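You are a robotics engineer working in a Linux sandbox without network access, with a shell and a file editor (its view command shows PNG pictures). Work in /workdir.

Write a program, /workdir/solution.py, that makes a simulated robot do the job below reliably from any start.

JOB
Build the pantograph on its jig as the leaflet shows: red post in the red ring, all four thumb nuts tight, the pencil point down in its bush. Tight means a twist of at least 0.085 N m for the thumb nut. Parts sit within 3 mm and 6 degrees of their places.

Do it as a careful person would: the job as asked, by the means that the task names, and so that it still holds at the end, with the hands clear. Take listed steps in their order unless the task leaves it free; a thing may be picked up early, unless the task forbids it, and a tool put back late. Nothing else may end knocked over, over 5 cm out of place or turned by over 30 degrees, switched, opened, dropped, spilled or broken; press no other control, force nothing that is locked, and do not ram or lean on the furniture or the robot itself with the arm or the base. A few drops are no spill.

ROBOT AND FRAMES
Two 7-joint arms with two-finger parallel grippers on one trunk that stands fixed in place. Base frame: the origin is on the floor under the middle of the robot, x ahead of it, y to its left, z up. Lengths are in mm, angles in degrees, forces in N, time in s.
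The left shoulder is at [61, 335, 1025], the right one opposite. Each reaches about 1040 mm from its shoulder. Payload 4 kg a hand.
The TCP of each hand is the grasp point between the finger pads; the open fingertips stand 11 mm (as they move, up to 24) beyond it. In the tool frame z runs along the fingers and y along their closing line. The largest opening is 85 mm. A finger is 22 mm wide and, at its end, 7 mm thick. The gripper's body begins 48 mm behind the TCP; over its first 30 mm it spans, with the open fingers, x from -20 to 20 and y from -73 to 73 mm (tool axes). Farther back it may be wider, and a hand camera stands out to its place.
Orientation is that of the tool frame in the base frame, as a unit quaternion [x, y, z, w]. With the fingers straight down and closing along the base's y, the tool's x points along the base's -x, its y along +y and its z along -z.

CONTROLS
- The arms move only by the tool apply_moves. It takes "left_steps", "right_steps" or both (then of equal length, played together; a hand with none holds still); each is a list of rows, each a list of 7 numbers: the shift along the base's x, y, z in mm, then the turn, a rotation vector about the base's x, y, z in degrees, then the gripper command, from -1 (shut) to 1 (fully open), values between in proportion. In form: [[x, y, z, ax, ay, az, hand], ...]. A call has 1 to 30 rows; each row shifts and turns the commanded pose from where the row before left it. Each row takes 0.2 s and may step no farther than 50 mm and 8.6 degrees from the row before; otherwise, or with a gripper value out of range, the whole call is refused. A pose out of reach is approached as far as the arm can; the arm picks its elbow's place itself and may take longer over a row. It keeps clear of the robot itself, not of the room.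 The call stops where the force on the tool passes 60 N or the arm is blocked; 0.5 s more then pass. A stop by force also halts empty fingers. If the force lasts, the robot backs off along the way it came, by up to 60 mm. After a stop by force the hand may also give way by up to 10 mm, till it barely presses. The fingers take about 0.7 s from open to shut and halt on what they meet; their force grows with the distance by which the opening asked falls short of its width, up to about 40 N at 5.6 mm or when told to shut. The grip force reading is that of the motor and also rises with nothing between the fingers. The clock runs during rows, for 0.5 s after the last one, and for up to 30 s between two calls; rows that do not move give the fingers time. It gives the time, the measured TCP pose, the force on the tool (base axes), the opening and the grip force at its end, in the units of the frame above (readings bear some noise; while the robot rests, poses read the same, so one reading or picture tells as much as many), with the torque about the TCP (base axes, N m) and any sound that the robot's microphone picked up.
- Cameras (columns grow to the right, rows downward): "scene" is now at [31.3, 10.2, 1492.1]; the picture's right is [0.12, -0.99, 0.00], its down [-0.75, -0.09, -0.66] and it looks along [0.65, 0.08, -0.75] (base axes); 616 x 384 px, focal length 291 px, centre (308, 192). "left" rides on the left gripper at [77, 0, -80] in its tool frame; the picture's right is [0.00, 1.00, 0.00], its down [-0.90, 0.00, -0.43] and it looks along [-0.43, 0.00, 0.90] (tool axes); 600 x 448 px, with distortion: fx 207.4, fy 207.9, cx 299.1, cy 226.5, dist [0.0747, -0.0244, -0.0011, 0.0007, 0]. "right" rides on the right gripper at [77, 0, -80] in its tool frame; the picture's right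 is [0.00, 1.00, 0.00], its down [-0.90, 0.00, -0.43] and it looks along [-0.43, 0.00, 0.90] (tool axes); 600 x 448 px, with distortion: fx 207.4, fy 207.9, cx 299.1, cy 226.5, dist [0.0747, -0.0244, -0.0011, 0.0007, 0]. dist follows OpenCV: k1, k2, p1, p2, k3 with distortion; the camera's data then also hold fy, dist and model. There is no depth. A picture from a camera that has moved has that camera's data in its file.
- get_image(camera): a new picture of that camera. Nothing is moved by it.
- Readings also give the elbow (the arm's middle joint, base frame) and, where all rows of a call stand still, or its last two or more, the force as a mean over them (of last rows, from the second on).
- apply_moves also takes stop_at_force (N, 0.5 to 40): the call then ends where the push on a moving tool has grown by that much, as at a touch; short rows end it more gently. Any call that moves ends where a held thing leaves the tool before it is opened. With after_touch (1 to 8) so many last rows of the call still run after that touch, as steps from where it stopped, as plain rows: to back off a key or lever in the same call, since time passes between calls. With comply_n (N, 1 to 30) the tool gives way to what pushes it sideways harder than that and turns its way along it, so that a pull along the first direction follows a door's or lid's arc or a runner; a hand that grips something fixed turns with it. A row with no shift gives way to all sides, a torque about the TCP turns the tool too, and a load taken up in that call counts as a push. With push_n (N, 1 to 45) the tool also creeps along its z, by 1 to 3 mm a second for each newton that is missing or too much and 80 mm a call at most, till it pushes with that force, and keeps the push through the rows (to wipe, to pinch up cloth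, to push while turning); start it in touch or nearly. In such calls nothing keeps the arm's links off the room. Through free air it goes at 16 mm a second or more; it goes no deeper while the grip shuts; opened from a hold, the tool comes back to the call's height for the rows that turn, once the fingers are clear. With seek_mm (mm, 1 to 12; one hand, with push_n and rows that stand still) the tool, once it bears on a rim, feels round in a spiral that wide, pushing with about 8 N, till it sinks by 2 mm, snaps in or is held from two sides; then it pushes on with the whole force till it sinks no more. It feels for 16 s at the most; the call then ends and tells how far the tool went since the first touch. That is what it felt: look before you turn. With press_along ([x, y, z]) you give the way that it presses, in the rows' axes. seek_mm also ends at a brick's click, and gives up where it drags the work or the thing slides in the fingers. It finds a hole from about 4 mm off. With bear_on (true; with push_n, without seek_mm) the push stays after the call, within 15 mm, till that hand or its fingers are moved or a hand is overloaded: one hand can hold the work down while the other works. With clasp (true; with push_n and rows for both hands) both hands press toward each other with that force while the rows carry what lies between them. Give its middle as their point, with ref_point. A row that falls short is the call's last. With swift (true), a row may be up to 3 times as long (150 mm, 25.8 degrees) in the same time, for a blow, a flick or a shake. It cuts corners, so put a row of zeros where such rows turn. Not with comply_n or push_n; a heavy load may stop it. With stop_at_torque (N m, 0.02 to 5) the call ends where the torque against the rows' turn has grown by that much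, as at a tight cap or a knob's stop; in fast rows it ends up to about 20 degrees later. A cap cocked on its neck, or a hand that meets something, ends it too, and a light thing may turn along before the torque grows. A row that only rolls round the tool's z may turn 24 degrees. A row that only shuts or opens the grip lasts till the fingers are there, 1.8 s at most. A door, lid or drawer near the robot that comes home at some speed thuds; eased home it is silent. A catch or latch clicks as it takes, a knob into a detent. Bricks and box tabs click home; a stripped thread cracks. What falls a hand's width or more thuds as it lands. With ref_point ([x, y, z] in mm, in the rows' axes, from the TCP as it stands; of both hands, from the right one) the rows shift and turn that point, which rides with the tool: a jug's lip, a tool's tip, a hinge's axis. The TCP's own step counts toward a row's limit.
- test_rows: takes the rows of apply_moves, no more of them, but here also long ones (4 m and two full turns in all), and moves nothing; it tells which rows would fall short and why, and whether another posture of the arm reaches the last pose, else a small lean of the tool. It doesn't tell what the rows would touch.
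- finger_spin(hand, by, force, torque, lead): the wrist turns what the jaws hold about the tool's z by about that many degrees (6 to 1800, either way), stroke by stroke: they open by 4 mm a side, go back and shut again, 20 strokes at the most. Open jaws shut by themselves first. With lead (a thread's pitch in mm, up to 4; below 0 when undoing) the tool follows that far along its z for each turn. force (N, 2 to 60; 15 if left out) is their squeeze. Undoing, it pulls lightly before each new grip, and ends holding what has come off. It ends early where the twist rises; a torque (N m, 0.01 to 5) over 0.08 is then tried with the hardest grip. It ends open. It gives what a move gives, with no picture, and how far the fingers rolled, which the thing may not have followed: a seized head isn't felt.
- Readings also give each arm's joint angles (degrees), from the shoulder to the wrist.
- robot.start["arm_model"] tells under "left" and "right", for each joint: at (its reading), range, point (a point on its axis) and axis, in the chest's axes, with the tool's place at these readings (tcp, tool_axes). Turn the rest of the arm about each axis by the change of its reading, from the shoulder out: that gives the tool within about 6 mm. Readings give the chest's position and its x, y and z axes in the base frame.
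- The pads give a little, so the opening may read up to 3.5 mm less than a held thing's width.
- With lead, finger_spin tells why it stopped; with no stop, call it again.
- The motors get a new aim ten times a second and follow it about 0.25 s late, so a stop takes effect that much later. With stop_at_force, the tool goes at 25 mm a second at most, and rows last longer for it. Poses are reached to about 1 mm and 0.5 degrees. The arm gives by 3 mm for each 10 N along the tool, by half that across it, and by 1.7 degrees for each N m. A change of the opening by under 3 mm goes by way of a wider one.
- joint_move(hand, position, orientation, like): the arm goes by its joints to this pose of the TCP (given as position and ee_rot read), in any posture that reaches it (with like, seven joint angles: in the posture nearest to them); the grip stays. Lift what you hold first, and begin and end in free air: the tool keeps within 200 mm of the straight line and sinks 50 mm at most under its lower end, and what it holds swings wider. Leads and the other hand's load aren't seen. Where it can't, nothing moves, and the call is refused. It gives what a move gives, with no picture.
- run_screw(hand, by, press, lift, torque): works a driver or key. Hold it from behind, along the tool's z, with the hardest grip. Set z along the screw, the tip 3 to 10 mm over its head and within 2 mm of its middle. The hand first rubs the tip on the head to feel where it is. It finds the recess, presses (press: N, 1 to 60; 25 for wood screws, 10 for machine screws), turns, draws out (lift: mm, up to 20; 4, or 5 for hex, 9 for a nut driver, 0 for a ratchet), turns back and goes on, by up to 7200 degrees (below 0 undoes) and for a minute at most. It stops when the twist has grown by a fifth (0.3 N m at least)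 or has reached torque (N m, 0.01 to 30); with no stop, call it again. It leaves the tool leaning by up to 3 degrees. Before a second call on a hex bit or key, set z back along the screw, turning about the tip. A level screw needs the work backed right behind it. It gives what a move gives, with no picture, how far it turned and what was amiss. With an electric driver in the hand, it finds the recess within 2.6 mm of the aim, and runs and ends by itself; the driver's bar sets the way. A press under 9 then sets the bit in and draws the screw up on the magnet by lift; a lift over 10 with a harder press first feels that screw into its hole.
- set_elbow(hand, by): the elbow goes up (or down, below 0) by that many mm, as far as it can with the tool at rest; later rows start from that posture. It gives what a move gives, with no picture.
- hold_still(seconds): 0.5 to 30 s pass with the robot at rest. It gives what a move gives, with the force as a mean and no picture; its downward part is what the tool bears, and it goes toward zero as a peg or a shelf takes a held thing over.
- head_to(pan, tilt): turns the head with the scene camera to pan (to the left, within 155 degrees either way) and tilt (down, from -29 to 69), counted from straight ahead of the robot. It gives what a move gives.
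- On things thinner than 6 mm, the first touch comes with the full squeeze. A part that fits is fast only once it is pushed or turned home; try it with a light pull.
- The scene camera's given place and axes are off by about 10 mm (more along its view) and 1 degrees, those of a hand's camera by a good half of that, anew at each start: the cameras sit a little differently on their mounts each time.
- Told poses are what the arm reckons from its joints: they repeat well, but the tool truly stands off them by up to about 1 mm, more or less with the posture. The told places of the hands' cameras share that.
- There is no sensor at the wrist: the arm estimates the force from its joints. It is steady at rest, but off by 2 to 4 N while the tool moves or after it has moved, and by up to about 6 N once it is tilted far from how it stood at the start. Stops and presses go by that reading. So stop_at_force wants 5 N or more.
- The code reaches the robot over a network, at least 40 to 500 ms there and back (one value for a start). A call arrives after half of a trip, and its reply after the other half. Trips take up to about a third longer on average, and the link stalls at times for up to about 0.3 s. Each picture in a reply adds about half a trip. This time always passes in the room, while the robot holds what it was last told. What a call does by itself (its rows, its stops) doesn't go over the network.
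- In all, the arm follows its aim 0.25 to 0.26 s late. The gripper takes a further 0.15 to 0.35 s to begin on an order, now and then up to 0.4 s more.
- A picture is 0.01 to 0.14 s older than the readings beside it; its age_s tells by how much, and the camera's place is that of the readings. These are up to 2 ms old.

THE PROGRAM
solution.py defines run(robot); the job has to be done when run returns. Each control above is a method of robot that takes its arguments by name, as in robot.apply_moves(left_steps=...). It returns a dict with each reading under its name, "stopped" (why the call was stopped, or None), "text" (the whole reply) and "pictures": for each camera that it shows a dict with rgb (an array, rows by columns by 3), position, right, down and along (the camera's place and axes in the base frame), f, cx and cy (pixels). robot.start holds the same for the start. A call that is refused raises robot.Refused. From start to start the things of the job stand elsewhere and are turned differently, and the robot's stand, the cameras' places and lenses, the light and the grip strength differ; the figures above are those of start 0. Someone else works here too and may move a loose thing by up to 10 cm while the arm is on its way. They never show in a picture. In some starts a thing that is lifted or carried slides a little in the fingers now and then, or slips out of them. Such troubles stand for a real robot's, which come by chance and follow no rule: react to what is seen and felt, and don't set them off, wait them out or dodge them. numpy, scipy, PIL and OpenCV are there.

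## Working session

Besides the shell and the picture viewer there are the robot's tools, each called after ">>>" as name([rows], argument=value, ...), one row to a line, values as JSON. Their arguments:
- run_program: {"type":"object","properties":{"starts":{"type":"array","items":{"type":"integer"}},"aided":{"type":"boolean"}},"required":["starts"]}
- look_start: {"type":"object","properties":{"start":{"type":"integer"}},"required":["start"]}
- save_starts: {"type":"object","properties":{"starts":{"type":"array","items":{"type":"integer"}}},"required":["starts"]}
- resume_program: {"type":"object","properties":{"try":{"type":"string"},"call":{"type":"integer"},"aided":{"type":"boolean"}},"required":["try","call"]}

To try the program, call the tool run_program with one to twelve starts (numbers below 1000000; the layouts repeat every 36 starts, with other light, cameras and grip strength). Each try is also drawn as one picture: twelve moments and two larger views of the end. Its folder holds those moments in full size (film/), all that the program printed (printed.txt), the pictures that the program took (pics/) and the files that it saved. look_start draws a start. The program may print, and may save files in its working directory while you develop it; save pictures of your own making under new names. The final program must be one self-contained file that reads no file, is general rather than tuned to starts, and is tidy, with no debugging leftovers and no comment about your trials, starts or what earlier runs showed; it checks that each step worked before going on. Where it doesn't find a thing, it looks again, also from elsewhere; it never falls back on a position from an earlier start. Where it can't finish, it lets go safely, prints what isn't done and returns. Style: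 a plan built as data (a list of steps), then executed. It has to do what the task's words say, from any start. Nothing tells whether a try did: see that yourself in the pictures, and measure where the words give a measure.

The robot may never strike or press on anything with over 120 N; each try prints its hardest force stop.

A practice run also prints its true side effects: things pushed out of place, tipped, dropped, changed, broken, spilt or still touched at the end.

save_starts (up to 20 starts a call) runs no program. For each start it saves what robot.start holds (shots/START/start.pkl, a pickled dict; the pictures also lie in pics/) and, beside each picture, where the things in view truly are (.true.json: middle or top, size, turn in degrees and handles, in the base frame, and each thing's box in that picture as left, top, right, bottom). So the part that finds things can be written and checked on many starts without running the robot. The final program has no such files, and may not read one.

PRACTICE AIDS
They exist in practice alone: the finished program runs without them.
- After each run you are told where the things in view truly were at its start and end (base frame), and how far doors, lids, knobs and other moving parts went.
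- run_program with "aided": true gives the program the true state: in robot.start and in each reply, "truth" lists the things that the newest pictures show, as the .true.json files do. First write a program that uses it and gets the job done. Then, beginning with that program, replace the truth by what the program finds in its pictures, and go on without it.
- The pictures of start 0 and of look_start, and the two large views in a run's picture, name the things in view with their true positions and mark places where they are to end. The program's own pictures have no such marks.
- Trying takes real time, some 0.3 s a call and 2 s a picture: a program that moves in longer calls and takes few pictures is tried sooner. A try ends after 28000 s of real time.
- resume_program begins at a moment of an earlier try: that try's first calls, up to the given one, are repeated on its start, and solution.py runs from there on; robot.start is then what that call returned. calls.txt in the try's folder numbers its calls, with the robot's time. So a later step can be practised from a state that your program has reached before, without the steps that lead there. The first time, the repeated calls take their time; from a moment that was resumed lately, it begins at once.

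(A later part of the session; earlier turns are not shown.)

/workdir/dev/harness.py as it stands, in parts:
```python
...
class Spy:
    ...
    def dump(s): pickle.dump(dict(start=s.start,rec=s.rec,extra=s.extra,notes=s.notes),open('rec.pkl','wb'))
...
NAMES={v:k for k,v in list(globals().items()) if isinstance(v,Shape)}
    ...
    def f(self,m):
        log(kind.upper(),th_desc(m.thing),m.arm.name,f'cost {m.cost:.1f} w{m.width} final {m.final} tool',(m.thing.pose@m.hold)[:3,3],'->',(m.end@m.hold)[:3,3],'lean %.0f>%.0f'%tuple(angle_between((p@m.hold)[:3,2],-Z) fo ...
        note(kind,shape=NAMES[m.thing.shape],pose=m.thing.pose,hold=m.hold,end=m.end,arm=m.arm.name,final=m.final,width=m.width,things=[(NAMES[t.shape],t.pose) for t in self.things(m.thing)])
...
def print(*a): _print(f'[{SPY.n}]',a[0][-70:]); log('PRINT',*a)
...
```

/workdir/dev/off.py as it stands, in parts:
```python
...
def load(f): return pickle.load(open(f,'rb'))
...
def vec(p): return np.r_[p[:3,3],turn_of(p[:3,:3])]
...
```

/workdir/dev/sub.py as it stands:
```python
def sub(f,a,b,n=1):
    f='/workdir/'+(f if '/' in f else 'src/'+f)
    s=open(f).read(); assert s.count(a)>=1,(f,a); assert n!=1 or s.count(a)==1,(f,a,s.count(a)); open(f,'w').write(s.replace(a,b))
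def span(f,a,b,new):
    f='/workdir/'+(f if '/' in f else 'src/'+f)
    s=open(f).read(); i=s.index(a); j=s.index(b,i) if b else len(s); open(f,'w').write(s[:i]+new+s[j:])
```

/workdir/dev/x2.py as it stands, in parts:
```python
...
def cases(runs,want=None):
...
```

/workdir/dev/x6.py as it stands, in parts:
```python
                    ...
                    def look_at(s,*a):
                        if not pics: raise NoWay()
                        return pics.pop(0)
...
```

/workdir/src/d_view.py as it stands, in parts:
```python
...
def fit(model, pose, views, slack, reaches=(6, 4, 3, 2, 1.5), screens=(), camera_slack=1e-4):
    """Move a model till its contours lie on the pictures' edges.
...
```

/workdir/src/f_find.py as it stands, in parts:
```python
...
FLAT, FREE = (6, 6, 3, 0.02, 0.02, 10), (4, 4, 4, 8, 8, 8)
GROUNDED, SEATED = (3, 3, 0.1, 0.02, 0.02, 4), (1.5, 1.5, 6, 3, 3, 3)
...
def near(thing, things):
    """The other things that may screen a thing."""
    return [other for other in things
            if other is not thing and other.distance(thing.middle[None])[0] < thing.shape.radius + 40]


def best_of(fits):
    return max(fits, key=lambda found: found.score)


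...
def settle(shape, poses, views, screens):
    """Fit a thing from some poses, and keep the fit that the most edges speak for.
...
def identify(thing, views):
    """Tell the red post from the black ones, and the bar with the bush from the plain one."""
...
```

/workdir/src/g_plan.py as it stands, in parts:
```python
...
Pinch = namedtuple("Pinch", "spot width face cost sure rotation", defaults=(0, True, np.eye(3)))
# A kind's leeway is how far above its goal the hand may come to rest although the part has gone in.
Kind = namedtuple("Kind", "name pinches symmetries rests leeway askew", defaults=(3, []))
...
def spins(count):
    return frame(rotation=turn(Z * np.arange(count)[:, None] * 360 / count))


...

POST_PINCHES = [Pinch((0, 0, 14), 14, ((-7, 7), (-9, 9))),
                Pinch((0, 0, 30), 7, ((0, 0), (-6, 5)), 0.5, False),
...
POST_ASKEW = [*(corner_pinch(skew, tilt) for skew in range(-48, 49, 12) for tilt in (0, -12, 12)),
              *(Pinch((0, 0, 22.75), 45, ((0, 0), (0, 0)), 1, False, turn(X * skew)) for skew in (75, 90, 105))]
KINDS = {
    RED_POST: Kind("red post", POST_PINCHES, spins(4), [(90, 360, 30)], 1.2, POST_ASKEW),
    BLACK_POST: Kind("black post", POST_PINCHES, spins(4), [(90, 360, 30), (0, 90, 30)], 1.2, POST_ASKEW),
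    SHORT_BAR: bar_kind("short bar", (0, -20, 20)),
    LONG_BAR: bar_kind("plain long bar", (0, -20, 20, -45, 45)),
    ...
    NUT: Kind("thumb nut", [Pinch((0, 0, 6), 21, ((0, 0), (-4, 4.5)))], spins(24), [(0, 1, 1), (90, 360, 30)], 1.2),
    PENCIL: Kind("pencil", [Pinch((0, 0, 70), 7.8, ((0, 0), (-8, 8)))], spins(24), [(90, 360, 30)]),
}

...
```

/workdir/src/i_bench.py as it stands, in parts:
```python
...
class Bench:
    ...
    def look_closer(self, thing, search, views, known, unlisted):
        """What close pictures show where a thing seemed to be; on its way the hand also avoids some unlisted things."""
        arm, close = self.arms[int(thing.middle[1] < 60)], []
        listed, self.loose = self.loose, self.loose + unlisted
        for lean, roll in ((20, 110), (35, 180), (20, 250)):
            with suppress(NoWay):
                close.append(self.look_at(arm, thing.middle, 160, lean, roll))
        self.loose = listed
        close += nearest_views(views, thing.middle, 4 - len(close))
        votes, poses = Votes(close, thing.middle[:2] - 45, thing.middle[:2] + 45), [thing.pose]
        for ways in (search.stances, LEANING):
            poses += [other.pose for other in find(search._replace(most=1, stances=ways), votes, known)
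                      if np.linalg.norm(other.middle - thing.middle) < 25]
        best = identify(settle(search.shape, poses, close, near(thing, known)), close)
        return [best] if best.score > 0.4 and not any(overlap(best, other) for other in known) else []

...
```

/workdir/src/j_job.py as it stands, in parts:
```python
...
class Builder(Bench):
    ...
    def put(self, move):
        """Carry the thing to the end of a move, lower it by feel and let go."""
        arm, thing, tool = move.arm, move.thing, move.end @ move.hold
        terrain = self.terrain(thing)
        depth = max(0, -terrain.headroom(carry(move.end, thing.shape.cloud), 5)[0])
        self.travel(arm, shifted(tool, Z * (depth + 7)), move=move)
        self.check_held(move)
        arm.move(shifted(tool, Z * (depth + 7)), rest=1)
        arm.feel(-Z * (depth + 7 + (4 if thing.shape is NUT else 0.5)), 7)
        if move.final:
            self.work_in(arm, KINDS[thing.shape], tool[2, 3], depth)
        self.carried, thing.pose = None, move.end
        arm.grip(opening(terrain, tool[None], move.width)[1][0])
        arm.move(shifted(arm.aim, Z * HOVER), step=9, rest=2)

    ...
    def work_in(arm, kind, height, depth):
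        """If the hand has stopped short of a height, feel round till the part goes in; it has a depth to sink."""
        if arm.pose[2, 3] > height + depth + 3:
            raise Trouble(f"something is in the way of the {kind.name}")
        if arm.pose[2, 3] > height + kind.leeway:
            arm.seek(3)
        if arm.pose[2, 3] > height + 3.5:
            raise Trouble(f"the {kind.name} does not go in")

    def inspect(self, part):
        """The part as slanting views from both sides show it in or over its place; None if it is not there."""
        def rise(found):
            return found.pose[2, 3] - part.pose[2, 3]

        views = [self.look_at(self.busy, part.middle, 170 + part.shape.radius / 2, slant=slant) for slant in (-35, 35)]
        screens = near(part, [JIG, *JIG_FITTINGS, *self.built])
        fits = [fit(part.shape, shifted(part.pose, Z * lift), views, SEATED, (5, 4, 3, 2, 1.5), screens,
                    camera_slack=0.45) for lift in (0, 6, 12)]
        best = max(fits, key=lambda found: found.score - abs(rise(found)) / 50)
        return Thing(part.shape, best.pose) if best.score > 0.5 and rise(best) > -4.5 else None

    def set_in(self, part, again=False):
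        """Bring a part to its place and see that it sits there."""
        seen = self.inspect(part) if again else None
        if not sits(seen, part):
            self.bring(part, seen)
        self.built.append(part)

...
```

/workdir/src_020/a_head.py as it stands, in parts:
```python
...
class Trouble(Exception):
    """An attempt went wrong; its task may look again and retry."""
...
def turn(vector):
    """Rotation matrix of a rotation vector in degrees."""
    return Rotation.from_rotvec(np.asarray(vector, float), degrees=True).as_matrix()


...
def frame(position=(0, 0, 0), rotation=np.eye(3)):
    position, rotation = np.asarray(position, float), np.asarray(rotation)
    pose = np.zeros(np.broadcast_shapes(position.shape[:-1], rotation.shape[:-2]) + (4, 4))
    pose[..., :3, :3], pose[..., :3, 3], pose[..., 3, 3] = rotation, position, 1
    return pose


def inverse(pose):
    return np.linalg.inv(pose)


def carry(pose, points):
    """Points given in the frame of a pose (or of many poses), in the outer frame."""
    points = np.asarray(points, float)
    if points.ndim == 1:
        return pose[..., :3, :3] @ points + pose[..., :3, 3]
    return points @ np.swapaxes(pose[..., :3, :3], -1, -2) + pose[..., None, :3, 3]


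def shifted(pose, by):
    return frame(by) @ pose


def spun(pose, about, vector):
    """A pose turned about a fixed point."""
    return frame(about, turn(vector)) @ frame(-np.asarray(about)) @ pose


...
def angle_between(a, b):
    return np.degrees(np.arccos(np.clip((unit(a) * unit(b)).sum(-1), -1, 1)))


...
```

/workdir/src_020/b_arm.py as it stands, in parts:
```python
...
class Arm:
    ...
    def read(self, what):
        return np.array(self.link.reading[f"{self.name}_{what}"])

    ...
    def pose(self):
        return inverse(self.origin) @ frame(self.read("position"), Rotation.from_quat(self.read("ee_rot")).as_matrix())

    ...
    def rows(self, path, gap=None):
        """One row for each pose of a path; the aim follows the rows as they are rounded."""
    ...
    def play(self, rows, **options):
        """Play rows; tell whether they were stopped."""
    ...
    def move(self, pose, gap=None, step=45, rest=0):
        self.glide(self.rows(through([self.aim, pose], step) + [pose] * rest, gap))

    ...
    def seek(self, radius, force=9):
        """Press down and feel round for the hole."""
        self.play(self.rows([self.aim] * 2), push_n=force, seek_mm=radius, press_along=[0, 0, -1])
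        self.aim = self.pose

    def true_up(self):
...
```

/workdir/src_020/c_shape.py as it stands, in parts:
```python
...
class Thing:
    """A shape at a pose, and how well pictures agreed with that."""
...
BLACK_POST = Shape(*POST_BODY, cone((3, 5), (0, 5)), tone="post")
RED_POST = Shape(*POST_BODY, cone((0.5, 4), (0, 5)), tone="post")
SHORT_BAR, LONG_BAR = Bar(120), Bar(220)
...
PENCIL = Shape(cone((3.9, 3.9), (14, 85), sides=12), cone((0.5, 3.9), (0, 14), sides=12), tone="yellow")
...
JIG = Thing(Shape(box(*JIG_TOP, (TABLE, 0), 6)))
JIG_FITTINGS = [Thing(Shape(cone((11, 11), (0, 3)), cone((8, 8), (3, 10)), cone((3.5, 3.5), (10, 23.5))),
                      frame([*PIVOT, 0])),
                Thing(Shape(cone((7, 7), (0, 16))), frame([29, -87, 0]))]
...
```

```bash
cd /workdir && ls runs/021_start73 | grep -v "^p0" ; cat > dev/y4.py <<'E'
import pickle,glob,collections,re
C=collections.defaultdict(list)
for d in sorted(glob.glob('runs/019_*')+glob.glob('runs/02[01]_*')):
    r=pickle.load(open(d+'/rec.pkl','rb'))
    for n,(k,kw,L) in enumerate(r['rec'],1):
        if 'seek_mm' in kw:
            put=[o for m,k,o in r['notes'] if k=='put' and m<=n][-1]
            ex=[l for l in L['text'].split('\n') if not l.startswith(('time_s','left_','right_','chest','head','left j','right j'))]
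            went=re.search(r'touch: (\[.*?\])',L['text'])
            C[re.sub(r'[-\d.]+|left|right','',str(L['stopped']))[:230]].append(f"{d[-2:]}{put['shape'][:5]}{went and went[1].replace(' ','')}")
for k,v in C.items(): print(k,len(v),'\n   ',*v)
E
python3 dev/y4.py
```

```text
calls.txt
film
film.png
log.txt
pics
printed.txt
rec.pkl
solution.py
stopped in row  ( hand): it sank and bears again, or is held from two sides; the commanded pose is now the measured one 39 
    39BLACK[0.7,-0.2,-6.7] 42BLACK[-0.9,1.3,-7.0] 45BLACK[-2.0,0.5,0.0] 45BLACK[-1.5,-0.9,0.2] 45RED_P[-0.6,-3.3,-4.8] 51RED_P[0.3,-1.6,-6.4] 51LONG_[-0.1,0.0,-5.3] 60BLACK[-2.5,-1.8,-0.2] 61BLACK[-1.4,1.1,0.3] 62BLACK[1.3,0.1,0.3] 62BLACK[-2.8,1.8,-7.9] 63RED_P[-0.4,-0.1,-5.2] 63BLACK[-2.3,-1.0,-0.3] 63BLACK[-1.1,-0.7,0.3] 63LONG_[-1.3,-0.6,-3.6] 63NUT[-0.9,-2.9,-8.0] 63NUT[0.3,-3.6,-6.2] 64BLACK[0.9,-0.1,0.1] 67BLACK[-1.3,0.3,0.1] 68BLACK[-0.7,0.2,-7.2] 69BLACK[-1.0,-1.2,0.0] 70BLACK[0.7,2.7,-7.9] 70BLACK[-1.6,-0.9,0.0] 70LONG_[-1.2,0.2,-3.8] 71BLACK[-1.2,-0.9,0.2] 63BLACK[-1.0,-0.7,-7.4] 70RED_P[-0.6,1.3,0.0] 70BLACK[-0.4,2.4,-2.5] 73RED_P[0.2,0.9,-5.4] 73BLACK[-1.4,1.1,0.1] 73PENCI[-7.3,0.9,-5.9] 74RED_P[-1.0,2.7,-3.9] 74BLACK[-1.8,-0.4,-0.3] 77BLACK[-3.9,4.2,-6.7] 79RED_P[-0.6,1.2,0.0] 82RED_P[-0.8,6.8,-7.7] 83RED_P[0.0,0.4,-2.9] 83BLACK[0.6,2.5,-7.9] 83BLACK[-1.1,-0.6,-0.1]
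None 15 
    40LONG_[0.3,-0.7,-0.9] 64BLACK[-0.7,-2.0,-0.5] 64NUT[-0.5,0.1,-5.3] 69NUT[-3.8,0.1,-6.3] 70RED_P[0.3,1.2,-0.3] 71LONG_[-1.2,-0.1,-1.4] 63LONG_[-0.9,-0.5,0.1] 63NUT[-1.8,-1.5,0.1] 70BLACK[-0.6,-0.4,0.0] 70SHORT[-1.6,0.8,0.1] 70NUT[-2.0,0.8,0.1] 70PENCI[5.0,-7.4,-7.1] 72SHORT[-1.1,-2.4,0.1] 72PENCI[-0.3,-1.2,-5.9] 73PENCI[-0.5,0.3,-5.9]
```

```bash
cd /workdir && cp -r src src_021 && cat > dev/e1.py <<'E'
exec(open('/workdir/dev/sub.py').read())
sub('b_arm.py','''        """Press down and feel round for the hole."""
        self.play(self.rows([self.aim] * 2), push_n=force, seek_mm=radius, press_along=[0, 0, -1])
        self.aim = self.pose
''','''        """Press down and feel round for the hole; tell whether it seems to be found."""
        found = self.play(self.rows([self.aim] * 2), push_n=force, seek_mm=radius, press_along=[0, 0, -1])
        self.aim = self.pose
        return found
''')
sub('j_job.py','thing.shape.cloud), 5)[0])','thing.shape.cloud), 9)[0])')
sub('j_job.py','''        if move.final:
            self.work_in(''','''        if move.final or depth > 3:
            self.work_in(''')
span('j_job.py','''        if arm.pose[2, 3] > height + kind.leeway:''','''    def inspect(''','''        for radius in (3, 5, 3):
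            before = arm.pose[2, 3]
            if before < height + kind.leeway or arm.seek(radius) and arm.pose[2, 3] > before - 1:
                break
        if arm.pose[2, 3] > height + max(3.5, depth / 2):
            raise Trouble(f"the {kind.name} does not go in")

''')
sub('i_bench.py','best = identify(settle(search.shape, poses,','best = identify(settle(thing.shape, poses,')
sub('g_plan.py','''    PENCIL: Kind("pencil", [Pinch((0, 0, 70), 7.8, ((0, 0), (-8, 8)))], spins(24), [(90, 360, 30)]),
''','''    PENCIL: Kind("pencil", [pencil_pinch(70)], spins(24), [(90, 360, 30)], 3, [pencil_pinch(45), pencil_pinch(25)]),
''')
sub('g_plan.py','''POST_PINCHES = [''','''def pencil_pinch(height):
    return Pinch((0, 0, height), 7.8, ((0, 0), (-8, 8)))


POST_PINCHES = [''')
E
python3 dev/e1.py
cat > dev/y5.py <<'E'
"""inspect with leaning hypotheses"""
exec(open('dev/x2.py').read())
out=[]
for name,part,built,vs,e,_ in cases(sorted(sum((glob.glob(f'runs/{p}_*') for p in sys.argv[1:]),[]))):
    S=part.shape; sc=near(part,[JIG,*JIG_FITTINGS,*built]); t0=time.time()
    F=[fit(S,shifted(part.pose,Z*l),vs,SEATED,(5,4,3,2,1.5),sc,camera_slack=.45) for l in (0,6,12)]; G=[]
    if S in (RED_POST,BLACK_POST,PENCIL):
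        mouth,leans=((0,0,15),((18,2),(37,5),(50,9))) if S is not PENCIL else ((0,0,34),((12,15),(22,22)))
        for lean,lift in leans:
            for toward in range(0,360,45):
                P=spun(shifted(part.pose,Z*lift),carry(part.pose,mouth),turn(Z*toward)@X*lean)
                G.append((lean,toward,fit(S,P,vs,FREE,(5,4,3,2,1.5),sc,camera_slack=.45)))
    out.append((name,NAMES[S],e,part.pose,[(f.score,f.count,f.pose) for f in F],[(a,b,f.score,f.count,f.pose) for a,b,f in G],time.time()-t0))
pickle.dump(out,open(f'dev/y5_{sys.argv[1]}.pkl','wb'))
E
(python3 dev/y5.py 021 > /tmp/a.txt 2>&1 &  python3 dev/y5.py 020 019 >/tmp/b.txt 2>&1; wait); cat /tmp/a.txt /tmp/b.txt; ls -la dev/y5_*
```

```text
-rw-r--r-- 1 agent agent 903874 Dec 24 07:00 dev/y5_020.pkl
-rw-r--r-- 1 agent agent 466240 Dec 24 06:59 dev/y5_021.pkl
```

```bash
cd /workdir && cat > dev/y6.py <<'E'
exec(open('dev/off.py').read())
R=sum((load(f) for f in glob.glob('dev/y5_*.pkl')),[])
from collections import defaultdict
st=defaultdict(list)
for name,S,e,P,F,G,t in R:
    f=max(F,key=lambda f:f[0]-abs(f[2][2,3]-P[2,3])/50); good=e[0]<2.6 and e[1]<4
    tl=lambda Q:angle_between(Q[:3,2],Z)
    g=max([g for g in G if tl(g[4])>8],key=lambda g:(g[2]-.2)*g[3],default=None)
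    st[S,good].append((f[0],f[1],g[2] if g else 0,t))
    if g and (not good or g[2]>f[0]-.1) or good and f[0]<.62 or (not good and f[0]>.45): print(name,S,np.round(e,1),'seated %.2f %d'%f[:2],vec(inverse(P)@f[2]).round(1),g and ('lean %d/%d %.2f %d tilt %.0f'%(*g[:4],tl(g[4]))),g and (g[4][:3,3]-P[:3,3]).round(1))
for k,v in sorted(st.items()): v=np.array(v); print(k,len(v),'score',np.percentile(v[:,0],[0,10,50,100]),'count',np.percentile(v[:,1],[0,50]),'lean',np.percentile(v[:,2],[50,100]),'t %.1f'%v[:,3].mean())
E
python3 dev/y6.py
```

```text
021_63#131 BLACK_POST [1.1 0. ] seated 0.76 79 [-0.1  0.  -0.5 -0.1  0.2 -1.6] lean 18/0 0.66 72 tilt 9 [0.7 2.7 0.7]
021_66#84 RED_POST [105.2  90. ] seated 0.42 66 [ 0.4  0.6 -9.5  2.4 -0.8 -0.1] lean 18/90 0.39 81 tilt 21 [-3.8 -1.6  3.6]
021_66#130 RED_POST [ 6.6 37. ] seated 0.23 82 [ 0.2  0.2  2.8  0.7 -0.7  0. ] lean 50/180 0.58 88 tilt 42 [ 0.7 -6.   6.4]
021_66#136 RED_POST [ 6.6 37. ] seated 0.25 83 [ 1.1 -0.   4.5 -0.8 -1.9 -0.9] lean 37/180 0.61 85 tilt 33 [-0.1 -4.6  5.6]
021_66#170 RED_POST [ 7.9 37. ] seated 0.36 83 [ 1.1  0.8  4.7  0.4 -4.8 -0.6] lean 37/180 0.68 91 tilt 35 [ 0.1 -5.4  6.7]
021_66#205 RED_POST [ 7.9 37. ] seated 0.35 83 [ 1.   0.7  5.1  0.3 -4.3 -0.4] lean 37/180 0.68 91 tilt 35 [-0.  -5.7  6.9]
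021_66#247 RED_POST [ 7.9 37. ] seated 0.36 83 [ 1.   0.7  4.9  0.3 -4.7 -0.4] lean 37/180 0.67 91 tilt 35 [-0.1 -5.6  6.8]
021_66#290 RED_POST [ 7.9 37. ] seated 0.38 83 [ 1.   0.7  4.8  0.4 -4.7 -0.4] lean 37/180 0.68 91 tilt 36 [-0.  -5.8  6.7]
021_66#325 RED_POST [ 7.9 37. ] seated 0.40 95 [ 0.9  0.7  5.9  0.2 -4.4 -0.1] lean 37/180 0.68 91 tilt 36 [-0.  -5.6  6.7]
021_70#152 BLACK_POST [1.3 0. ] seated 0.79 75 [-0.2 -0.  -0.8 -0.3  0.1 -2.2] lean 18/0 0.70 74 tilt 10 [0.8 2.7 0.5]
021_70#170 BLACK_POST [58.4 90. ] seated 0.35 64 [ 0.1 -0.4 -8.2 -1.4 -0.6  0.6] lean 18/0 0.37 64 tilt 21 [ 0.1  4.3 -2.2]
021_70#263 BLACK_POST [100.2   0. ] seated 0.35 64 [ 0.1 -0.5 -8.  -1.2  0.2  0.5] lean 18/0 0.37 64 tilt 22 [ 1.2  4.3 -2.5]
021_70#332 BLACK_POST [100.2   0. ] seated 0.37 66 [-0.3 -0.2 -8.3 -0.6  1.1  0.5] lean 18/0 0.36 62 tilt 22 [ 1.4  4.4 -2.6]
021_70#852 PENCIL [3. 2.] seated 0.70 84 [-0.4  1.   0.9  1.7  1.  -0.5] lean 12/45 0.57 127 tilt 16 [-5.9  8.5 14.9]
021_72#395 NUT [3.4 0. ] seated 0.95 91 [ 0.3 -0.1  3.8  0.2 -0.2 -0. ] None None
021_72#549 PENCIL [226.7  30. ] seated 0.09 82 [-0.5 -0.7 -1.7 -1.2  0.1  0. ] lean 22/90 0.26 137 tilt 24 [-7.3 -1.3 24.1]
021_72#584 PENCIL [226.7  30. ] seated 0.08 84 [-0.3 -0.6 -2.  -1.  -0.  -0. ] lean 22/90 0.27 137 tilt 24 [-7.6 -1.1 23.8]
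021_72#611 PENCIL [226.5  30. ] seated 0.04 80 [-0.6  0.2 -2.5 -0.2  0.7 -0.1] lean 22/135 0.13 129 tilt 30 [-9.3 -0.1 24.1]
021_72#638 PENCIL [226.7  30. ] seated 0.08 84 [-0.4 -0.7 -2.  -1.2  0.2 -0. ] lean 22/90 0.26 137 tilt 24 [-7.6 -1.  23.5]
021_72#665 PENCIL [226.5  30. ] seated 0.04 80 [-0.7  0.4 -2.5  0.   0.7 -0.1] lean 22/135 0.15 128 tilt 30 [-9.2 -0.1 24. ]
021_72#692 PENCIL [226.7  30. ] seated 0.09 84 [-0.7  0.   2.5  0.6  1.2  0. ] lean 22/90 0.26 138 tilt 24 [-7.3 -1.2 24.3]
021_72#719 PENCIL [226.5  30. ] seated 0.04 80 [-0.4  0.1 -2.  -0.1  0.6 -0. ] lean 22/135 0.13 128 tilt 30 [-9.4 -0.4 24.2]
021_73#98 RED_POST [1. 0.] seated 0.68 78 [ 0.  -0.2 -0.4 -0.5  0.2 -2.2] lean 18/135 0.63 77 tilt 9 [-1.1 -2.7  2.8]
021_73#116 BLACK_POST [0.8 0. ] seated 0.77 78 [-0.1  0.1 -0.2 -0.3  0.  -2.1] lean 18/0 0.68 73 tilt 10 [1.  3.  1.1]
021_73#135 BLACK_POST [99.6  0. ] seated 0.38 69 [-0.  -0.2 -7.9 -1.1  0.2  0.1] lean 37/45 0.32 86 tilt 31 [-3.4  1.8  5.9]
021_73#183 BLACK_POST [0.6 0. ] seated 0.81 76 [-0.1 -0.  -0.5  0.1  0.1 -2. ] lean 18/0 0.72 70 tilt 10 [1.1 2.4 1. ]
021_73#231 BLACK_POST [0.7 0. ] seated 0.78 80 [ 0.1  0.4 -0.3  0.7  0.1  2. ] lean 18/180 0.70 70 tilt 10 [ 1.9 -2.6  1. ]
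021_73#458 NUT [3.1 0. ] seated 0.95 91 [ 0.5  0.1  4.1 -0.3 -0.2  0.2] None None
021_73#566 PENCIL [212.  90.] seated 0.16 84 [-0.9  0.2 -3.   0.1  1.3  0.1] lean 22/90 0.30 136 tilt 26 [-7.1  0.2 24.5]
021_73#634 PENCIL [108.  90.] seated 0.15 84 [-1.3  0.9  1.1  0.7  1.3 -0.1] lean 22/90 0.40 146 tilt 24 [-7.2  3.9 23.5]
021_73#640 PENCIL [108.  90.] seated 0.15 84 [-1.4  0.4  0.9  0.   1.1  0.1] lean 22/45 0.42 143 tilt 25 [-6.7  4.2 24.3]
021_73#667 PENCIL [108.9  90. ] seated 0.17 78 [ 0.1 -0.3 -3.1 -0.3  0.7  0.1] lean 22/90 0.35 133 tilt 25 [-7.   0.6 23.2]
021_73#694 PENCIL [108.  90.] seated 0.17 84 [-1.4  0.4  1.3  0.2  1.2  0.1] lean 22/0 0.42 139 tilt 24 [-2.7  7.5 22.5]
021_73#721 PENCIL [108.9  90. ] seated 0.17 76 [-0.6 -0.4 -3.  -0.5  1.4  0.2] lean 22/90 0.38 133 tilt 25 [-7.1  1.2 23.1]
021_73#748 PENCIL [108.  90.] seated 0.17 84 [-1.3  0.2  1.4  0.1  1.1  0.1] lean 22/0 0.43 139 tilt 24 [-2.5  7.6 22.4]
021_73#775 PENCIL [108.9  90. ] seated 0.18 78 [-0.2 -0.8 -3.4 -0.8  1.   0. ] lean 22/90 0.36 133 tilt 26 [-7.1  0.5 22.9]
021_74#74 RED_POST [346.3  90. ] seated 0.43 67 [ 0.9 -1.1 -8.  -3.5 -2.4 -0.1] lean 18/45 0.46 67 tilt 21 [-3.2  1.4  0.9]
021_74#138 BLACK_POST [0.7 0. ] seated 0.78 79 [-0.2 -0.1 -0.5  0.2  0.1 -1.9] lean 18/0 0.68 79 tilt 10 [0.4 2.2 1.1]
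021_74#447 PENCIL [0.9 1. ] seated 0.71 82 [-0.   0.8  0.2  1.2 -0.4 -0.7] lean 12/0 0.61 104 tilt 9 [-3.5  4.5  9.4]
021_77#131 BLACK_POST [18. 90.] seated 0.46 56 [  0.4   0.8 -10.1   2.8  -0.3   0.1] lean 18/270 0.46 71 tilt 18 [ 4.4 -4.  -1.3]
021_77#229 BLACK_POST [81.2 90. ] seated 0.40 69 [-0.3 -0.7 -8.1 -1.8  0.  -0.1] lean 18/45 0.45 57 tilt 21 [-5.8  4.1 -5.7]
021_77#272 BLACK_POST [ 6.3 27. ] seated 0.54 82 [ 1.5  0.9  1.7 -2.1 -4.5 -1.3] lean 18/180 0.67 77 tilt 17 [ 1.1 -1.5  4.2]
021_77#279 BLACK_POST [ 6.3 27. ] seated 0.50 84 [ 0.9  1.8  2.6  1.6 -2.5 -1.2] lean 37/180 0.53 92 tilt 33 [-0.5 -5.1  4.8]
021_79#109 BLACK_POST [211.6   0. ] seated 0.21 85 [-0.  -0.   1.   0.2  0.4 -0.5] lean 18/180 0.39 65 tilt 20 [-0.3 -3.6 -0.9]
021_82#117 RED_POST [ 7.1 37. ] seated 0.26 86 [-0.1  0.3  2.7  1.9 -1.   0.3] lean 37/180 0.74 90 tilt 36 [-0.1 -6.3  6.4]
021_82#125 RED_POST [ 7.1 37. ] seated 0.26 87 [ 0.4  0.5  3.7  1.4 -1.8  0.6] lean 37/180 0.74 89 tilt 35 [-0.1 -6.   6.3]
021_82#177 RED_POST [ 7.2 37. ] seated 0.30 87 [ 0.5 -0.1  4.3 -1.2  0.2 -0.2] lean 37/180 0.55 88 tilt 38 [-0.3 -6.1  6.7]
021_82#227 RED_POST [ 7.1 37. ] seated 0.25 87 [ 0.4  0.4  3.7  1.3 -1.8  0.6] lean 37/180 0.71 89 tilt 36 [-0.1 -6.1  6.4]
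021_82#297 RED_POST [ 7.2 37. ] seated 0.29 87 [ 0.4 -0.1  4.  -1.4  0.4 -0.1] lean 37/180 0.57 85 tilt 36 [-0.5 -5.8  6.9]
021_82#347 RED_POST [ 7.2 37. ] seated 0.29 87 [ 0.4 -0.1  4.2 -1.4  0.4 -0.3] lean 37/180 0.57 86 tilt 37 [-0.6 -5.6  6.3]
021_82#397 RED_POST [ 7.1 37. ] seated 0.33 90 [ 0.4  0.9  5.4 -0.3 -2.2  0.1] lean 37/180 0.71 90 tilt 36 [-0.1 -6.1  6. ]
021_82#445 RED_POST [ 7.2 37. ] seated 0.30 87 [ 0.6 -0.1  4.  -1.4  0.2  0.5] lean 37/180 0.56 88 tilt 39 [-0.3 -6.2  6.4]
021_83#524 PENCIL [2.3 1. ] seated 0.68 80 [ 0.2 -0.1 -0.3 -0.4  0.3 -0.4] lean 12/180 0.65 106 tilt 12 [ 4.  -6.  12.8]
019_39#44 RED_POST [363.8  90. ] seated 0.28 76 [-1.3 -0.6 -3.3 -0.5  0.4 -0. ] lean 37/180 0.41 81 tilt 32 [ 0.9 -3.8  6.1]
019_39#103 RED_POST [0.5 0. ] seated 0.71 76 [ 0.1 -0.3 -0.7 -0.3  0.3 -2.2] lean 18/135 0.63 77 tilt 9 [-1.1 -2.8  2.6]
019_39#107 BLACK_POST [175.2  48. ] seated 0.35 62 [-0.3  0.2 -8.   0.   0.9  0.7] lean 18/0 0.36 63 tilt 20 [ 0.1  4.1 -1.8]
019_39#145 BLACK_POST [96.5 48. ] seated 0.35 66 [-0.7 -0.  -8.8 -0.8  2.3  0.3] lean 37/45 0.32 84 tilt 30 [-2.7  3.3  6.1]
019_39#303 PENCIL [214.9   3. ] seated 0.19 84 [-0.9  0.2  0.5  0.3  1.1 -0.1] lean 22/135 0.39 143 tilt 28 [-7.8 -6.1 22.5]
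019_40#46 RED_POST [403.5  90. ] seated 0.37 70 [-0.5 -0.2 -6.9 -0.6  1.1  0.3] lean 18/315 0.44 75 tilt 20 [ 4.4  4.1 -3.7]
019_40#98 RED_POST [2. 0.] seated 0.62 80 [-0.1  0.1  1.1  0.2 -0.8  1. ] lean 18/225 0.55 77 tilt 24 [ 4.1 -5.1  5. ]
019_40#102 BLACK_POST [296.8   0. ] seated 0.38 68 [-0.3 -0.3 -7.6 -1.   0.7 -0.2] lean 18/180 0.46 61 tilt 20 [ 1.7 -5.9 -5.3]
019_40#138 BLACK_POST [100.6   0. ] seated 0.38 68 [-0.3 -0.3 -7.6 -1.1  0.8 -0.1] lean 18/180 0.46 59 tilt 20 [ 1.6 -6.  -5.4]
019_40#286 PENCIL [221.1   3. ] seated 0.18 84 [-0.8 -0.3  1.4 -0.6  1.2 -0. ] lean 22/45 0.40 138 tilt 27 [-5.5  4.6 23.1]
019_42#44 RED_POST [308.7  83. ] seated 0.39 65 [-0.6  1.3 -8.1  3.5  1.4  0.2] lean 18/225 0.44 71 tilt 20 [ 2.9 -2.9  1.5]
019_42#86 BLACK_POST [238.5   0. ] seated 0.33 63 [ 0.1  0.3 -7.8  0.6 -0.1 -0.5] lean 18/180 0.40 63 tilt 22 [ 0.4 -5.5 -3.6]
019_42#126 BLACK_POST [100.4   0. ] seated 0.26 70 [ 0.1 -0.2 -5.5 -0.1  0.   0.1] lean 18/180 0.39 63 tilt 22 [ 0.2 -5.3 -3.1]
019_42#162 RED_POST [330.9  90. ] seated 0.38 70 [-0.3  0.1 -7.6  0.3  0.8 -0. ] lean 18/135 0.40 70 tilt 15 [-2.3  0.2 -1.3]
019_42#357 PENCIL [219.8   3. ] seated 0.16 86 [-0.5  0.1  2.2 -0.4  0.5 -0.1] lean 12/90 0.37 119 tilt 13 [-1.7  7.  16.5]
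019_42#374 PENCIL [1.4 1. ] seated 0.71 80 [ 0.3  0.3  0.1  0.3 -1.3  0.6] lean 12/225 0.62 100 tilt 9 [-0.1 -2.6 11.9]
019_45#43 RED_POST [165.3  57. ] seated 0.40 68 [-0.2  0.1 -7.5 -0.1  0.8  0.2] lean 18/45 0.39 73 tilt 14 [-1.3 -0.  -0.8]
019_45#76 BLACK_POST [99  0] seated 0.35 68 [ 0.1 -0.2 -7.7 -0.4 -0.2 -0.2] lean 18/315 0.37 72 tilt 16 [ 1.9  4.4 -5.9]
019_45#115 BLACK_POST [100.6   0. ] seated 0.36 68 [-0.3 -0.1 -7.7 -0.5  1.4 -0.2] lean 18/180 0.42 61 tilt 22 [ 1.8 -5.9 -4.6]
019_45#138 RED_POST [165.3  57. ] seated 0.39 68 [-0.3 -0.1 -7.5 -0.4  1.   0.1] lean 18/90 0.41 71 tilt 17 [-2.3 -0.4 -0.5]
019_45#173 RED_POST [165.3  57. ] seated 0.39 70 [-0.2  0.5 -7.3  1.3  0.7  0.1] lean 18/180 0.39 74 tilt 14 [-0.2 -1.1 -0.5]
019_45#221 RED_POST [2.4 0. ] seated 0.66 82 [ 0.4 -0.4 -0.3 -0.9 -0.1  2.1] lean 18/180 0.62 81 tilt 12 [ 2.  -2.6  3.5]
019_45#349 PENCIL [221.1   3. ] seated 0.19 86 [ 0.3  0.3  3.5  0.3 -0.1 -0.1] lean 22/135 0.33 146 tilt 26 [-6.7 -5.8 23.5]
019_48#45 RED_POST [322.  90.] seated 0.27 75 [-1.3  0.3 -2.2  0.5  1.1  0.2] lean 50/180 0.36 89 tilt 40 [-0.1 -4.6  6.1]
019_48#106 RED_POST [320.6  90. ] seated 0.32 74 [ 0.1 -1.1 -6.1 -1.1 -0.  -0.3] lean 18/315 0.40 69 tilt 15 [ 2.7 -0.2 -2. ]
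019_48#148 RED_POST [322.  90.] seated 0.27 75 [-1.2  0.2 -1.9  0.3  1.   0.2] lean 37/180 0.40 87 tilt 32 [ 0.5 -4.1  7.1]
019_48#210 RED_POST [0.9 0. ] seated 0.67 83 [-0.1 -0.3 -0.7 -0.5 -0.2 -1.8] lean 18/315 0.62 80 tilt 13 [1.5 3.3 3.3]
019_48#215 BLACK_POST [221.5   0. ] seated 0.36 68 [-0.4  0.1 -7.9  0.   1.   0.2] lean 18/0 0.31 69 tilt 23 [0.5 2.4 2.3]
019_48#252 BLACK_POST [101.   0.] seated 0.32 66 [-0.5  0.1 -7.7 -0.2  2.3 -0.1] lean 18/180 0.44 61 tilt 22 [ 0.7 -6.2 -4.7]
019_48#394 PENCIL [220.7   3. ] seated 0.17 84 [-0.1  0.   0.4 -0.2  0.5 -0.1] lean 22/180 0.34 127 tilt 24 [ 0.6 -7.6 21.9]
019_51#45 RED_POST [335.9  90. ] seated 0.26 83 [ 0.1  0.7  1.9  0.5 -0.5  1. ] lean 50/180 0.46 86 tilt 46 [ 0.6 -5.8  5. ]
019_51#103 RED_POST [0.4 0. ] seated 0.64 80 [-0.2 -0.6 -0.3 -1.   0.7 -1.3] lean 18/0 0.57 73 tilt 17 [1.7 4.1 3. ]
019_51#107 BLACK_POST [242.   0.] seated 0.35 63 [ 0.2 -0.1 -7.5 -0.1  0.   0.4] lean 18/225 0.37 76 tilt 17 [ 2.6 -3.5 -3.7]
019_51#156 BLACK_POST [0.6 0. ] seated 0.71 77 [ 0.2  0.1 -0.3  0.   0.7 -1.3] lean 18/0 0.66 70 tilt 13 [1.1 3.8 1.7]
019_51#161 BLACK_POST [99.  0.] seated 0.36 64 [-0.2 -0.  -7.8  0.1  1.1  0.1] lean 18/180 0.37 69 tilt 15 [ 1.3 -4.1 -5.8]
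019_51#167 BLACK_POST [99.  0.] seated 0.35 68 [-0.  -0.2 -7.3 -0.4  0.4  0.5] lean 18/180 0.47 62 tilt 22 [-2.2 -6.4 -4.8]
019_51#379 PENCIL [219.7   3. ] seated 0.16 84 [-0.3  0.1  1.2  0.2  0.6 -0.1] lean 22/0 0.39 128 tilt 19 [-0.9  4.5 22.1]
020_60#90 RED_POST [1.1 0. ] seated 0.65 80 [-0.1 -0.5 -0.3 -0.9  0.2 -1.3] lean 18/315 0.63 76 tilt 18 [2.6 5.1 4.7]
020_61#95 RED_POST [0.8 0. ] seated 0.67 79 [-0.  -0.6 -0.5 -0.8  0.1 -1.9] lean 18/0 0.66 75 tilt 20 [2.9 5.4 4.3]
020_62#129 BLACK_POST [1.6 0. ] seated 0.80 76 [-0.1  0.  -0.3  0.2  0.7 -2.1] lean 18/0 0.70 74 tilt 10 [1.4 2.6 1. ]
020_62#165 BLACK_POST [1. 0.] seated 0.78 79 [ 0.3  0.2 -0.4  0.1  0.5  2.6] lean 18/45 0.69 76 tilt 10 [-1.   2.7  1. ]
020_62#481 PENCIL [1.5 2. ] seated 0.63 82 [ 0.7  1.9  0.4  1.9 -1.  -1.3] lean 12/45 0.55 106 tilt 12 [-3.6  6.8 10.9]
020_63#577 PENCIL [1.2 2. ] seated 0.72 83 [-1.  -0.   0.4 -0.6  1.3 -0.5] lean 12/180 0.65 105 tilt 14 [ 4.2 -8.  12.9]
020_64#90 RED_POST [0.9 0. ] seated 0.69 81 [ 0.2 -0.4 -0.5 -0.4 -0.2  1.6] lean 18/225 0.63 79 tilt 13 [ 2.2 -3.6  3.8]
020_64#108 BLACK_POST [0.8 0. ] seated 0.70 76 [ 0.  -0.  -0.6  0.6  0.6 -2.2] lean 18/0 0.62 76 tilt 10 [1.  2.4 0.9]
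020_65#445 PENCIL [1.4 1. ] seated 0.70 83 [ 1.1  0.9  0.4  0.9 -1.2 -0.4] lean 12/45 0.63 114 tilt 11 [-2.6  6.7 10.4]
020_66#102 RED_POST [3. 9.] seated 0.66 81 [ 0.9  0.9  2.3  4.5 -5.7  0.5] lean 18/315 0.66 83 tilt 10 [0.6 1.7 1.4]
020_66#108 RED_POST [3. 9.] seated 0.69 80 [ 1.   1.   1.1  5.  -5.5  0.2] lean 18/315 0.70 84 tilt 9 [0.4 1.2 1.9]
020_66#149 RED_POST [3. 9.] seated 0.71 81 [ 1.1  1.   1.6  4.9 -5.7  1.2] lean 18/315 0.72 83 tilt 9 [0.5 1.  1.7]
020_66#200 RED_POST [2.6 9. ] seated 0.61 83 [ 0.2  0.8  3.8  2.  -1.6  0.2] lean 18/315 0.66 68 tilt 20 [2.5 4.9 3.5]
020_66#242 RED_POST [2.6 9. ] seated 0.54 83 [ 1.2 -0.1  4.4  0.9 -1.5 -0.3] lean 18/315 0.64 68 tilt 20 [2.6 5.  3.5]
020_66#278 RED_POST [2.6 9. ] seated 0.56 82 [ 0.2  0.7  3.8  1.8 -1.6  0.8] lean 18/315 0.64 68 tilt 20 [2.6 4.9 3.4]
020_66#313 RED_POST [2.6 9. ] seated 0.59 82 [ 0.2  0.8  3.7  2.  -1.6  0.8] lean 18/315 0.65 68 tilt 20 [2.5 5.  3.3]
020_66#340 RED_POST [3. 9.] seated 0.70 82 [ 1.1  1.   1.4  5.1 -5.6  0.5] lean 18/315 0.72 84 tilt 9 [0.3 1.1 1.9]
020_67#80 RED_POST [0.7 0. ] seated 0.68 83 [ 0.2  0.6  2.9  2.7 -0.5 -0.2] lean 18/135 0.59 82 tilt 8 [-1.5 -2.5  3.1]
020_67#125 BLACK_POST [0.8 0. ] seated 0.78 77 [-0.1 -0.3 -0.2 -0.2  0.4 -2.2] lean 18/0 0.70 74 tilt 9 [1.2 2.2 1. ]
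020_69#99 RED_POST [1.2 0. ] seated 0.65 79 [-0.2 -0.5 -0.2 -0.6  0.4 -1.8] lean 18/315 0.55 74 tilt 25 [2.9 5.8 3.9]
020_69#122 BLACK_POST [1. 0.] seated 0.66 76 [-0.4 -0.1 -1.1 -0.3  0.5 -1.9] lean 18/0 0.59 74 tilt 9 [-0.3  2.8  0.3]
020_69#487 PENCIL [0.8 1. ] seated 0.63 81 [ 0.   1.4  0.2  1.6  0.1 -0.7] lean 12/180 0.58 109 tilt 11 [ 3.1 -5.8 11.5]
020_69#520 PENCIL [1.9 1. ] seated 0.64 80 [ 1.   0.   0.2  0.5 -0.5 -0.4] lean 12/0 0.55 110 tilt 8 [4.2 4.4 9.2]
020_70#104 RED_POST [0.6 0. ] seated 0.69 77 [-0.1 -0.2 -0.7  0.1  0.1 -1.3] lean 18/0 0.59 79 tilt 11 [0.7 2.1 2.8]
020_70#472 PENCIL [0.4 1. ] seated 0.71 84 [ 0.1  1.3  0.6  1.9 -0.4 -0.6] lean 12/0 0.62 110 tilt 10 [-3.1  5.7 10.1]
020_70#505 PENCIL [0.9 1. ] seated 0.72 80 [ 0.7  1.3  0.   1.4 -1.1 -0.8] lean 12/315 0.65 104 tilt 11 [ 2.8  6.2 10.1]
020_70#532 PENCIL [0.4 1. ] seated 0.68 85 [ 0.   1.   0.7  1.6 -0.4 -0. ] lean 12/45 0.58 109 tilt 9 [-3.7  4.4  9.5]
020_70#560 PENCIL [0.9 1. ] seated 0.72 84 [ 1.   1.3  0.4  1.5 -1.2 -0.9] lean 12/315 0.65 103 tilt 10 [2.9 5.3 9.4]
020_70#614 PENCIL [0.9 1. ] seated 0.71 80 [ 0.9  1.3  0.2  1.6 -1.2 -0.9] lean 12/315 0.66 103 tilt 10 [2.8 5.5 9.4]
020_71#90 RED_POST [155.9  90. ] seated 0.26 76 [-0.7 -0.2 -2.5 -0.3 -0.1 -0.4] lean 18/315 0.45 72 tilt 18 [ 3.9  1.7 -0.4]
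('BLACK_POST', np.False_) 22 score [0.21 0.32 0.36 0.54] count [56. 68.] lean [0.39 0.67] t 0.4
('BLACK_POST', True) 75 score [0.66 0.74 0.78 0.83] count [73. 78.] lean [0.64 0.72] t 0.4
('BUSH_BAR', np.False_) 2 score [0.2  0.2  0.21 0.23] count [196.  196.5] lean [0. 0.] t 0.1
('BUSH_BAR', True) 24 score [0.64 0.84 0.89 0.94] count [180. 197.] lean [0. 0.] t 0.1
('LONG_BAR', np.False_) 11 score [0.07 0.09 0.12 0.25] count [170. 181.] lean [0. 0.] t 0.1
('LONG_BAR', True) 25 score [0.94 0.96 0.97 0.97] count [165. 177.] lean [0. 0.] t 0.1
('NUT', np.False_) 18 score [0.15 0.21 0.26 0.95] count [79. 92.] lean [0. 0.] t 0.1
('NUT', True) 126 score [0.91 0.93 0.95 0.98] count [86. 92.] lean [0. 0.] t 0.1
('PENCIL', np.False_) 22 score [0.04 0.05 0.16 0.7 ] count [76. 84.] lean [0.35 0.57] t 0.5
('PENCIL', True) 38 score [0.62 0.65 0.71 0.78] count [80. 83.] lean [0.57 0.66] t 0.4
('RED_POST', np.False_) 37 score [0.23 0.26 0.36 0.71] count [65. 82.] lean [0.58 0.74] t 0.4
('RED_POST', True) 26 score [0.62 0.65 0.69 0.75] count [76. 79.] lean [0.59 0.66] t 0.4
('SHORT_BAR', np.False_) 17 score [0.14 0.15 0.24 0.3 ] count [121. 123.] lean [0. 0.] t 0.1
('SHORT_BAR', True) 48 score [0.75 0.83 0.89 0.96] count [119. 122.] lean [0. 0.] t 0.1
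```

```bash
cd /workdir && cat > dev/e2.py <<'E'
exec(open('/workdir/dev/sub.py').read())
span('g_plan.py','''# A kind's leeway''','''Grips = ''','''# A kind's leeway is how far above its goal the hand may come to rest although the part has gone in; its askew
# pinches serve to get it out of a tight spot; its hangs are poses, from its seat, in which it may catch in its hole.
Kind = namedtuple("Kind", "name pinches symmetries rests leeway askew hangs", defaults=(3, [], []))
''')
sub('g_plan.py','''POST_PINCHES = [''','''def hangs(mouth, ways):
    """Poses of a part that leans to any side in the mouth of its hole; each way is a lean and a lift."""
    return [spun(frame(Z * lift), Z * mouth, turn(Z * toward) @ X * lean)
            for lean, lift in ways for toward in range(0, 360, 45)]


POST_PINCHES = [''')
span('g_plan.py','''KINDS = {''','''    SHORT_BAR: bar_kind''','''POST_HANGS = hangs(15, [(18, 2), (37, 5), (50, 9)])
KINDS = {
    RED_POST: Kind("red post", POST_PINCHES, spins(4), [(90, 360, 30)], 1.2, POST_ASKEW, POST_HANGS),
    BLACK_POST: Kind("black post", POST_PINCHES, spins(4), [(90, 360, 30), (0, 90, 30)], 1.2, POST_ASKEW, POST_HANGS),
''')
sub('g_plan.py','''[pencil_pinch(45), pencil_pinch(25)]),
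''','''[pencil_pinch(45), pencil_pinch(25)],
                 hangs(34, [(12, 15), (22, 22)])),
''')
span('j_job.py','''        views = [self.look_at(self.busy, part.middle, 170''','''    def set_in(''','''        def fits(changes, slack):
            return [fit(part.shape, part.pose @ change, views, slack, (5, 4, 3, 2, 1.5), screens, camera_slack=0.45)
                    for change in changes]

        views = [self.look_at(self.busy, part.middle, 170 + part.shape.radius / 2, slant=slant) for slant in (-35, 35)]
        screens = near(part, [JIG, *JIG_FITTINGS, *self.built])
        best = max(fits(frame(Z * [[0], [6], [12]]), SEATED), key=lambda found: found.score - abs(rise(found)) / 50)
        if best.score < 0.6:
            best = best_of([best, *fits(KINDS[part.shape].hangs, FREE)])
        return Thing(part.shape, best.pose) if best.score > 0.5 and rise(best) > -4.5 else None

''')
E
python3 dev/e2.py && cat dev/x6.py | head -40; cat dev/t17.py | head -30
```

```text
"""survey replay benchmark: x6.py sway runs..."""
exec(open('dev/off.py').read())
import re
SWAY=float(sys.argv[1]); OUT=[]
def err(f,TT):
    c=[(np.linalg.norm(f.middle-carry(P,S.middle)),S,P,t) for S,P,t in TT if TWINS.get(S,S) is TWINS.get(f.shape,f.shape)]
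    if not c: return None
    d,S,P,t=min(c,key=lambda x:x[0])
    e=f.middle-carry(P,S.middle)
    return None if d>20 else (np.hypot(*e[:2]),e[2],angle_between(f.pose[:3,2],Z)-t['tilt'],t['tilt'])
for d in sys.argv[2:]:
    A,V=load_run(d); r=load(d+'/rec.pkl'); L=open(d+'/log.txt').read().split('\n'); C=[]
    for i,l in enumerate(L):
        if l.startswith('CLOSER') and 'POST' in l:
            c=np.array([float(x) for x in re.search(r'\[(.*)\]',l).group(1).split()]); ns=[]
            for m in L[i+1:]:
                if not m.startswith('  #'): break
                if ' pic ' in m: ns.append(int(m.split()[0][1:]))
            C.append((c,ns))
    S0=[n for n,k,o in r['notes'] if k=='survey0']; S1=[(n,o) for n,k,o in r['notes'] if k=='survey']
    for num,(n0,(n1,sv)) in list(enumerate(zip(S0,S1)))[:2]:
        far=[v for v in V if n0<v.n<=n1][:10]
        if num==0: far=[v for h in A for v in [v for v in V[1:] if v.arm is A[h]][:6]]+far
        TT={(t['name'],tuple(t['centre'])):true_pose(t,A['right'].origin if t['centre'][1]<A['right'].origin[1,3] else A['left'].origin)+(t,) for v in far[-10:] for t in v.truth}
        TT=[x for x in TT.values() if x[0] is not None]
        built=[Thing(globals()[s],p) for s,p in sv['built']]; votes=Votes(far,*SEARCH_AREA); loose=[]
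        for s in SEARCHES:
            wanted=s.most-sum(TWINS.get(p.shape,p.shape) is s.shape for p in built); known=[JIG,*JIG_FITTINGS]+built+loose
            F=find(s,votes,known) if wanted else []; loose+=F[:wanted]
            for i,f in enumerate(F): OUT.append((d[5:],num,'far',NAMES[s.shape],f.score,err(f,TT),i<wanted))
        for c,ns in C:
            if ns and n0<ns[0]<=n1 and F:
                f=min(F,key=lambda f:np.linalg.norm(f.middle-c))
                if np.linalg.norm(f.middle-c)>20: continue
                pics=[v for v in V if v.n in ns]
                class B(Bench):
                    def __init__(s): s.loose=[]; s.arms=[None,None]
                    def look_at(s,*a):
                        if not pics: raise NoWay()
                        return pics.pop(0)
exec(open('/workdir/dev/off.py').read())
import json
def bar_at(a,b,z): 
    a,b=np.array(a,float),np.array(b,float); return frame([*(a+b)/2,z],turn(Z*heading(b-a)))
J=JOINTS
STEPS=[(RED_POST,frame([*J['ring'],-14]))]+[(BLACK_POST,frame([*J[k],-14])) for k in('far','left','right')]+[(LONG_BAR,bar_at(PIVOT,J['far'],10)),(SHORT_BAR,bar_at(J['ring'],J['right'],10)),(SHORT_BAR,bar_at(J['ring'],J['left'],16)),(BUSH_BAR,bar_at(J['far'],BUSH,16))]+[(NUT,frame([*J[k],29])) for k in J]+[(PENCIL,frame([*BUSH,0]))]
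def layout(s):
    st=load(f'shots/{s}/start.pkl'); A=arms_of(st); seen={}
    for f in glob.glob(f'shots/{s}/pics/*.true.json'):
        for t in json.load(open(f))['things']: seen[(t['name'],tuple(t['centre']))]=t
    rings=np.array([(600,71),(529,71),(600,142),(529,142),(600,-70),(565,107),(529,0),(565,36),(600,0),(635,-35)])
    nuts=np.mean([t['centre'][:2] for t in seen.values() if 'nut' in t['name']],0); bar=np.array([t['centre'][:2] for t in seen.values() if 'plain' in t['name']][0])
    o=frame([*rings[np.argmin(np.linalg.norm(rings+[70,-182]-nuts,axis=1)+.5*np.linalg.norm(rings+[88,295]-bar,axis=1))],753])
    if not any('board' in k[0] for k in seen): seen['board']=dict(name='fittings board',centre=[nuts[0]+25,nuts[1]-25,748],yaw=-90,tilt=0)
    for a in A.values(): a.move_origin(o)
    return A,[Thing(*true_pose(t,o)) for t in seen.values() if true_pose(t,o)[0] is not None],o
def desc(m):
    f=lambda p:'%2.0f%s'%(angle_between(p[:3,2],-Z),'' if p[2,0]>-.05 else 'v')
    return f'{m.arm.name[0]}{m.cost:.1f}(w{m.width:.0f} {f(m.thing.pose@m.hold)}>{f(m.end@m.hold)}'+(')' if m.final else f' @{m.end[0,3]:.0f},{m.end[1,3]:.0f},t{angle_between(m.end[:3,2],Z):.0f})')
if __name__=='__main__':
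  for s in map(int,sys.argv[1:]):
    t0=time.time(); A,loose,o=layout(s); arms=list(A.values()); built=[]; out=f'{s} {o[:2,3]} '
    for shape,goal in STEPS:
        out+=' '+NAMES[shape][:2]+':'
        if not any(t.shape is shape for t in loose): out+='none'; built.append(Thing(shape,goal)); continue
        post=shape in(RED_POST,BLACK_POST)
        goals=np.array([shifted(goal,Z*k) for k in ((0,2.5,5) if post else (0,))]); extra=(0,.6,1.5) if post else 0
        for k in range(4):
            for regrip in range(3):
                m=min((plan_move(arms,t,Terrain([u for u in loose+built if u is not t],bare_room()),goals,extra,regrip) for t in loose if t.shape is shape),key=lambda m:m.cost)
```

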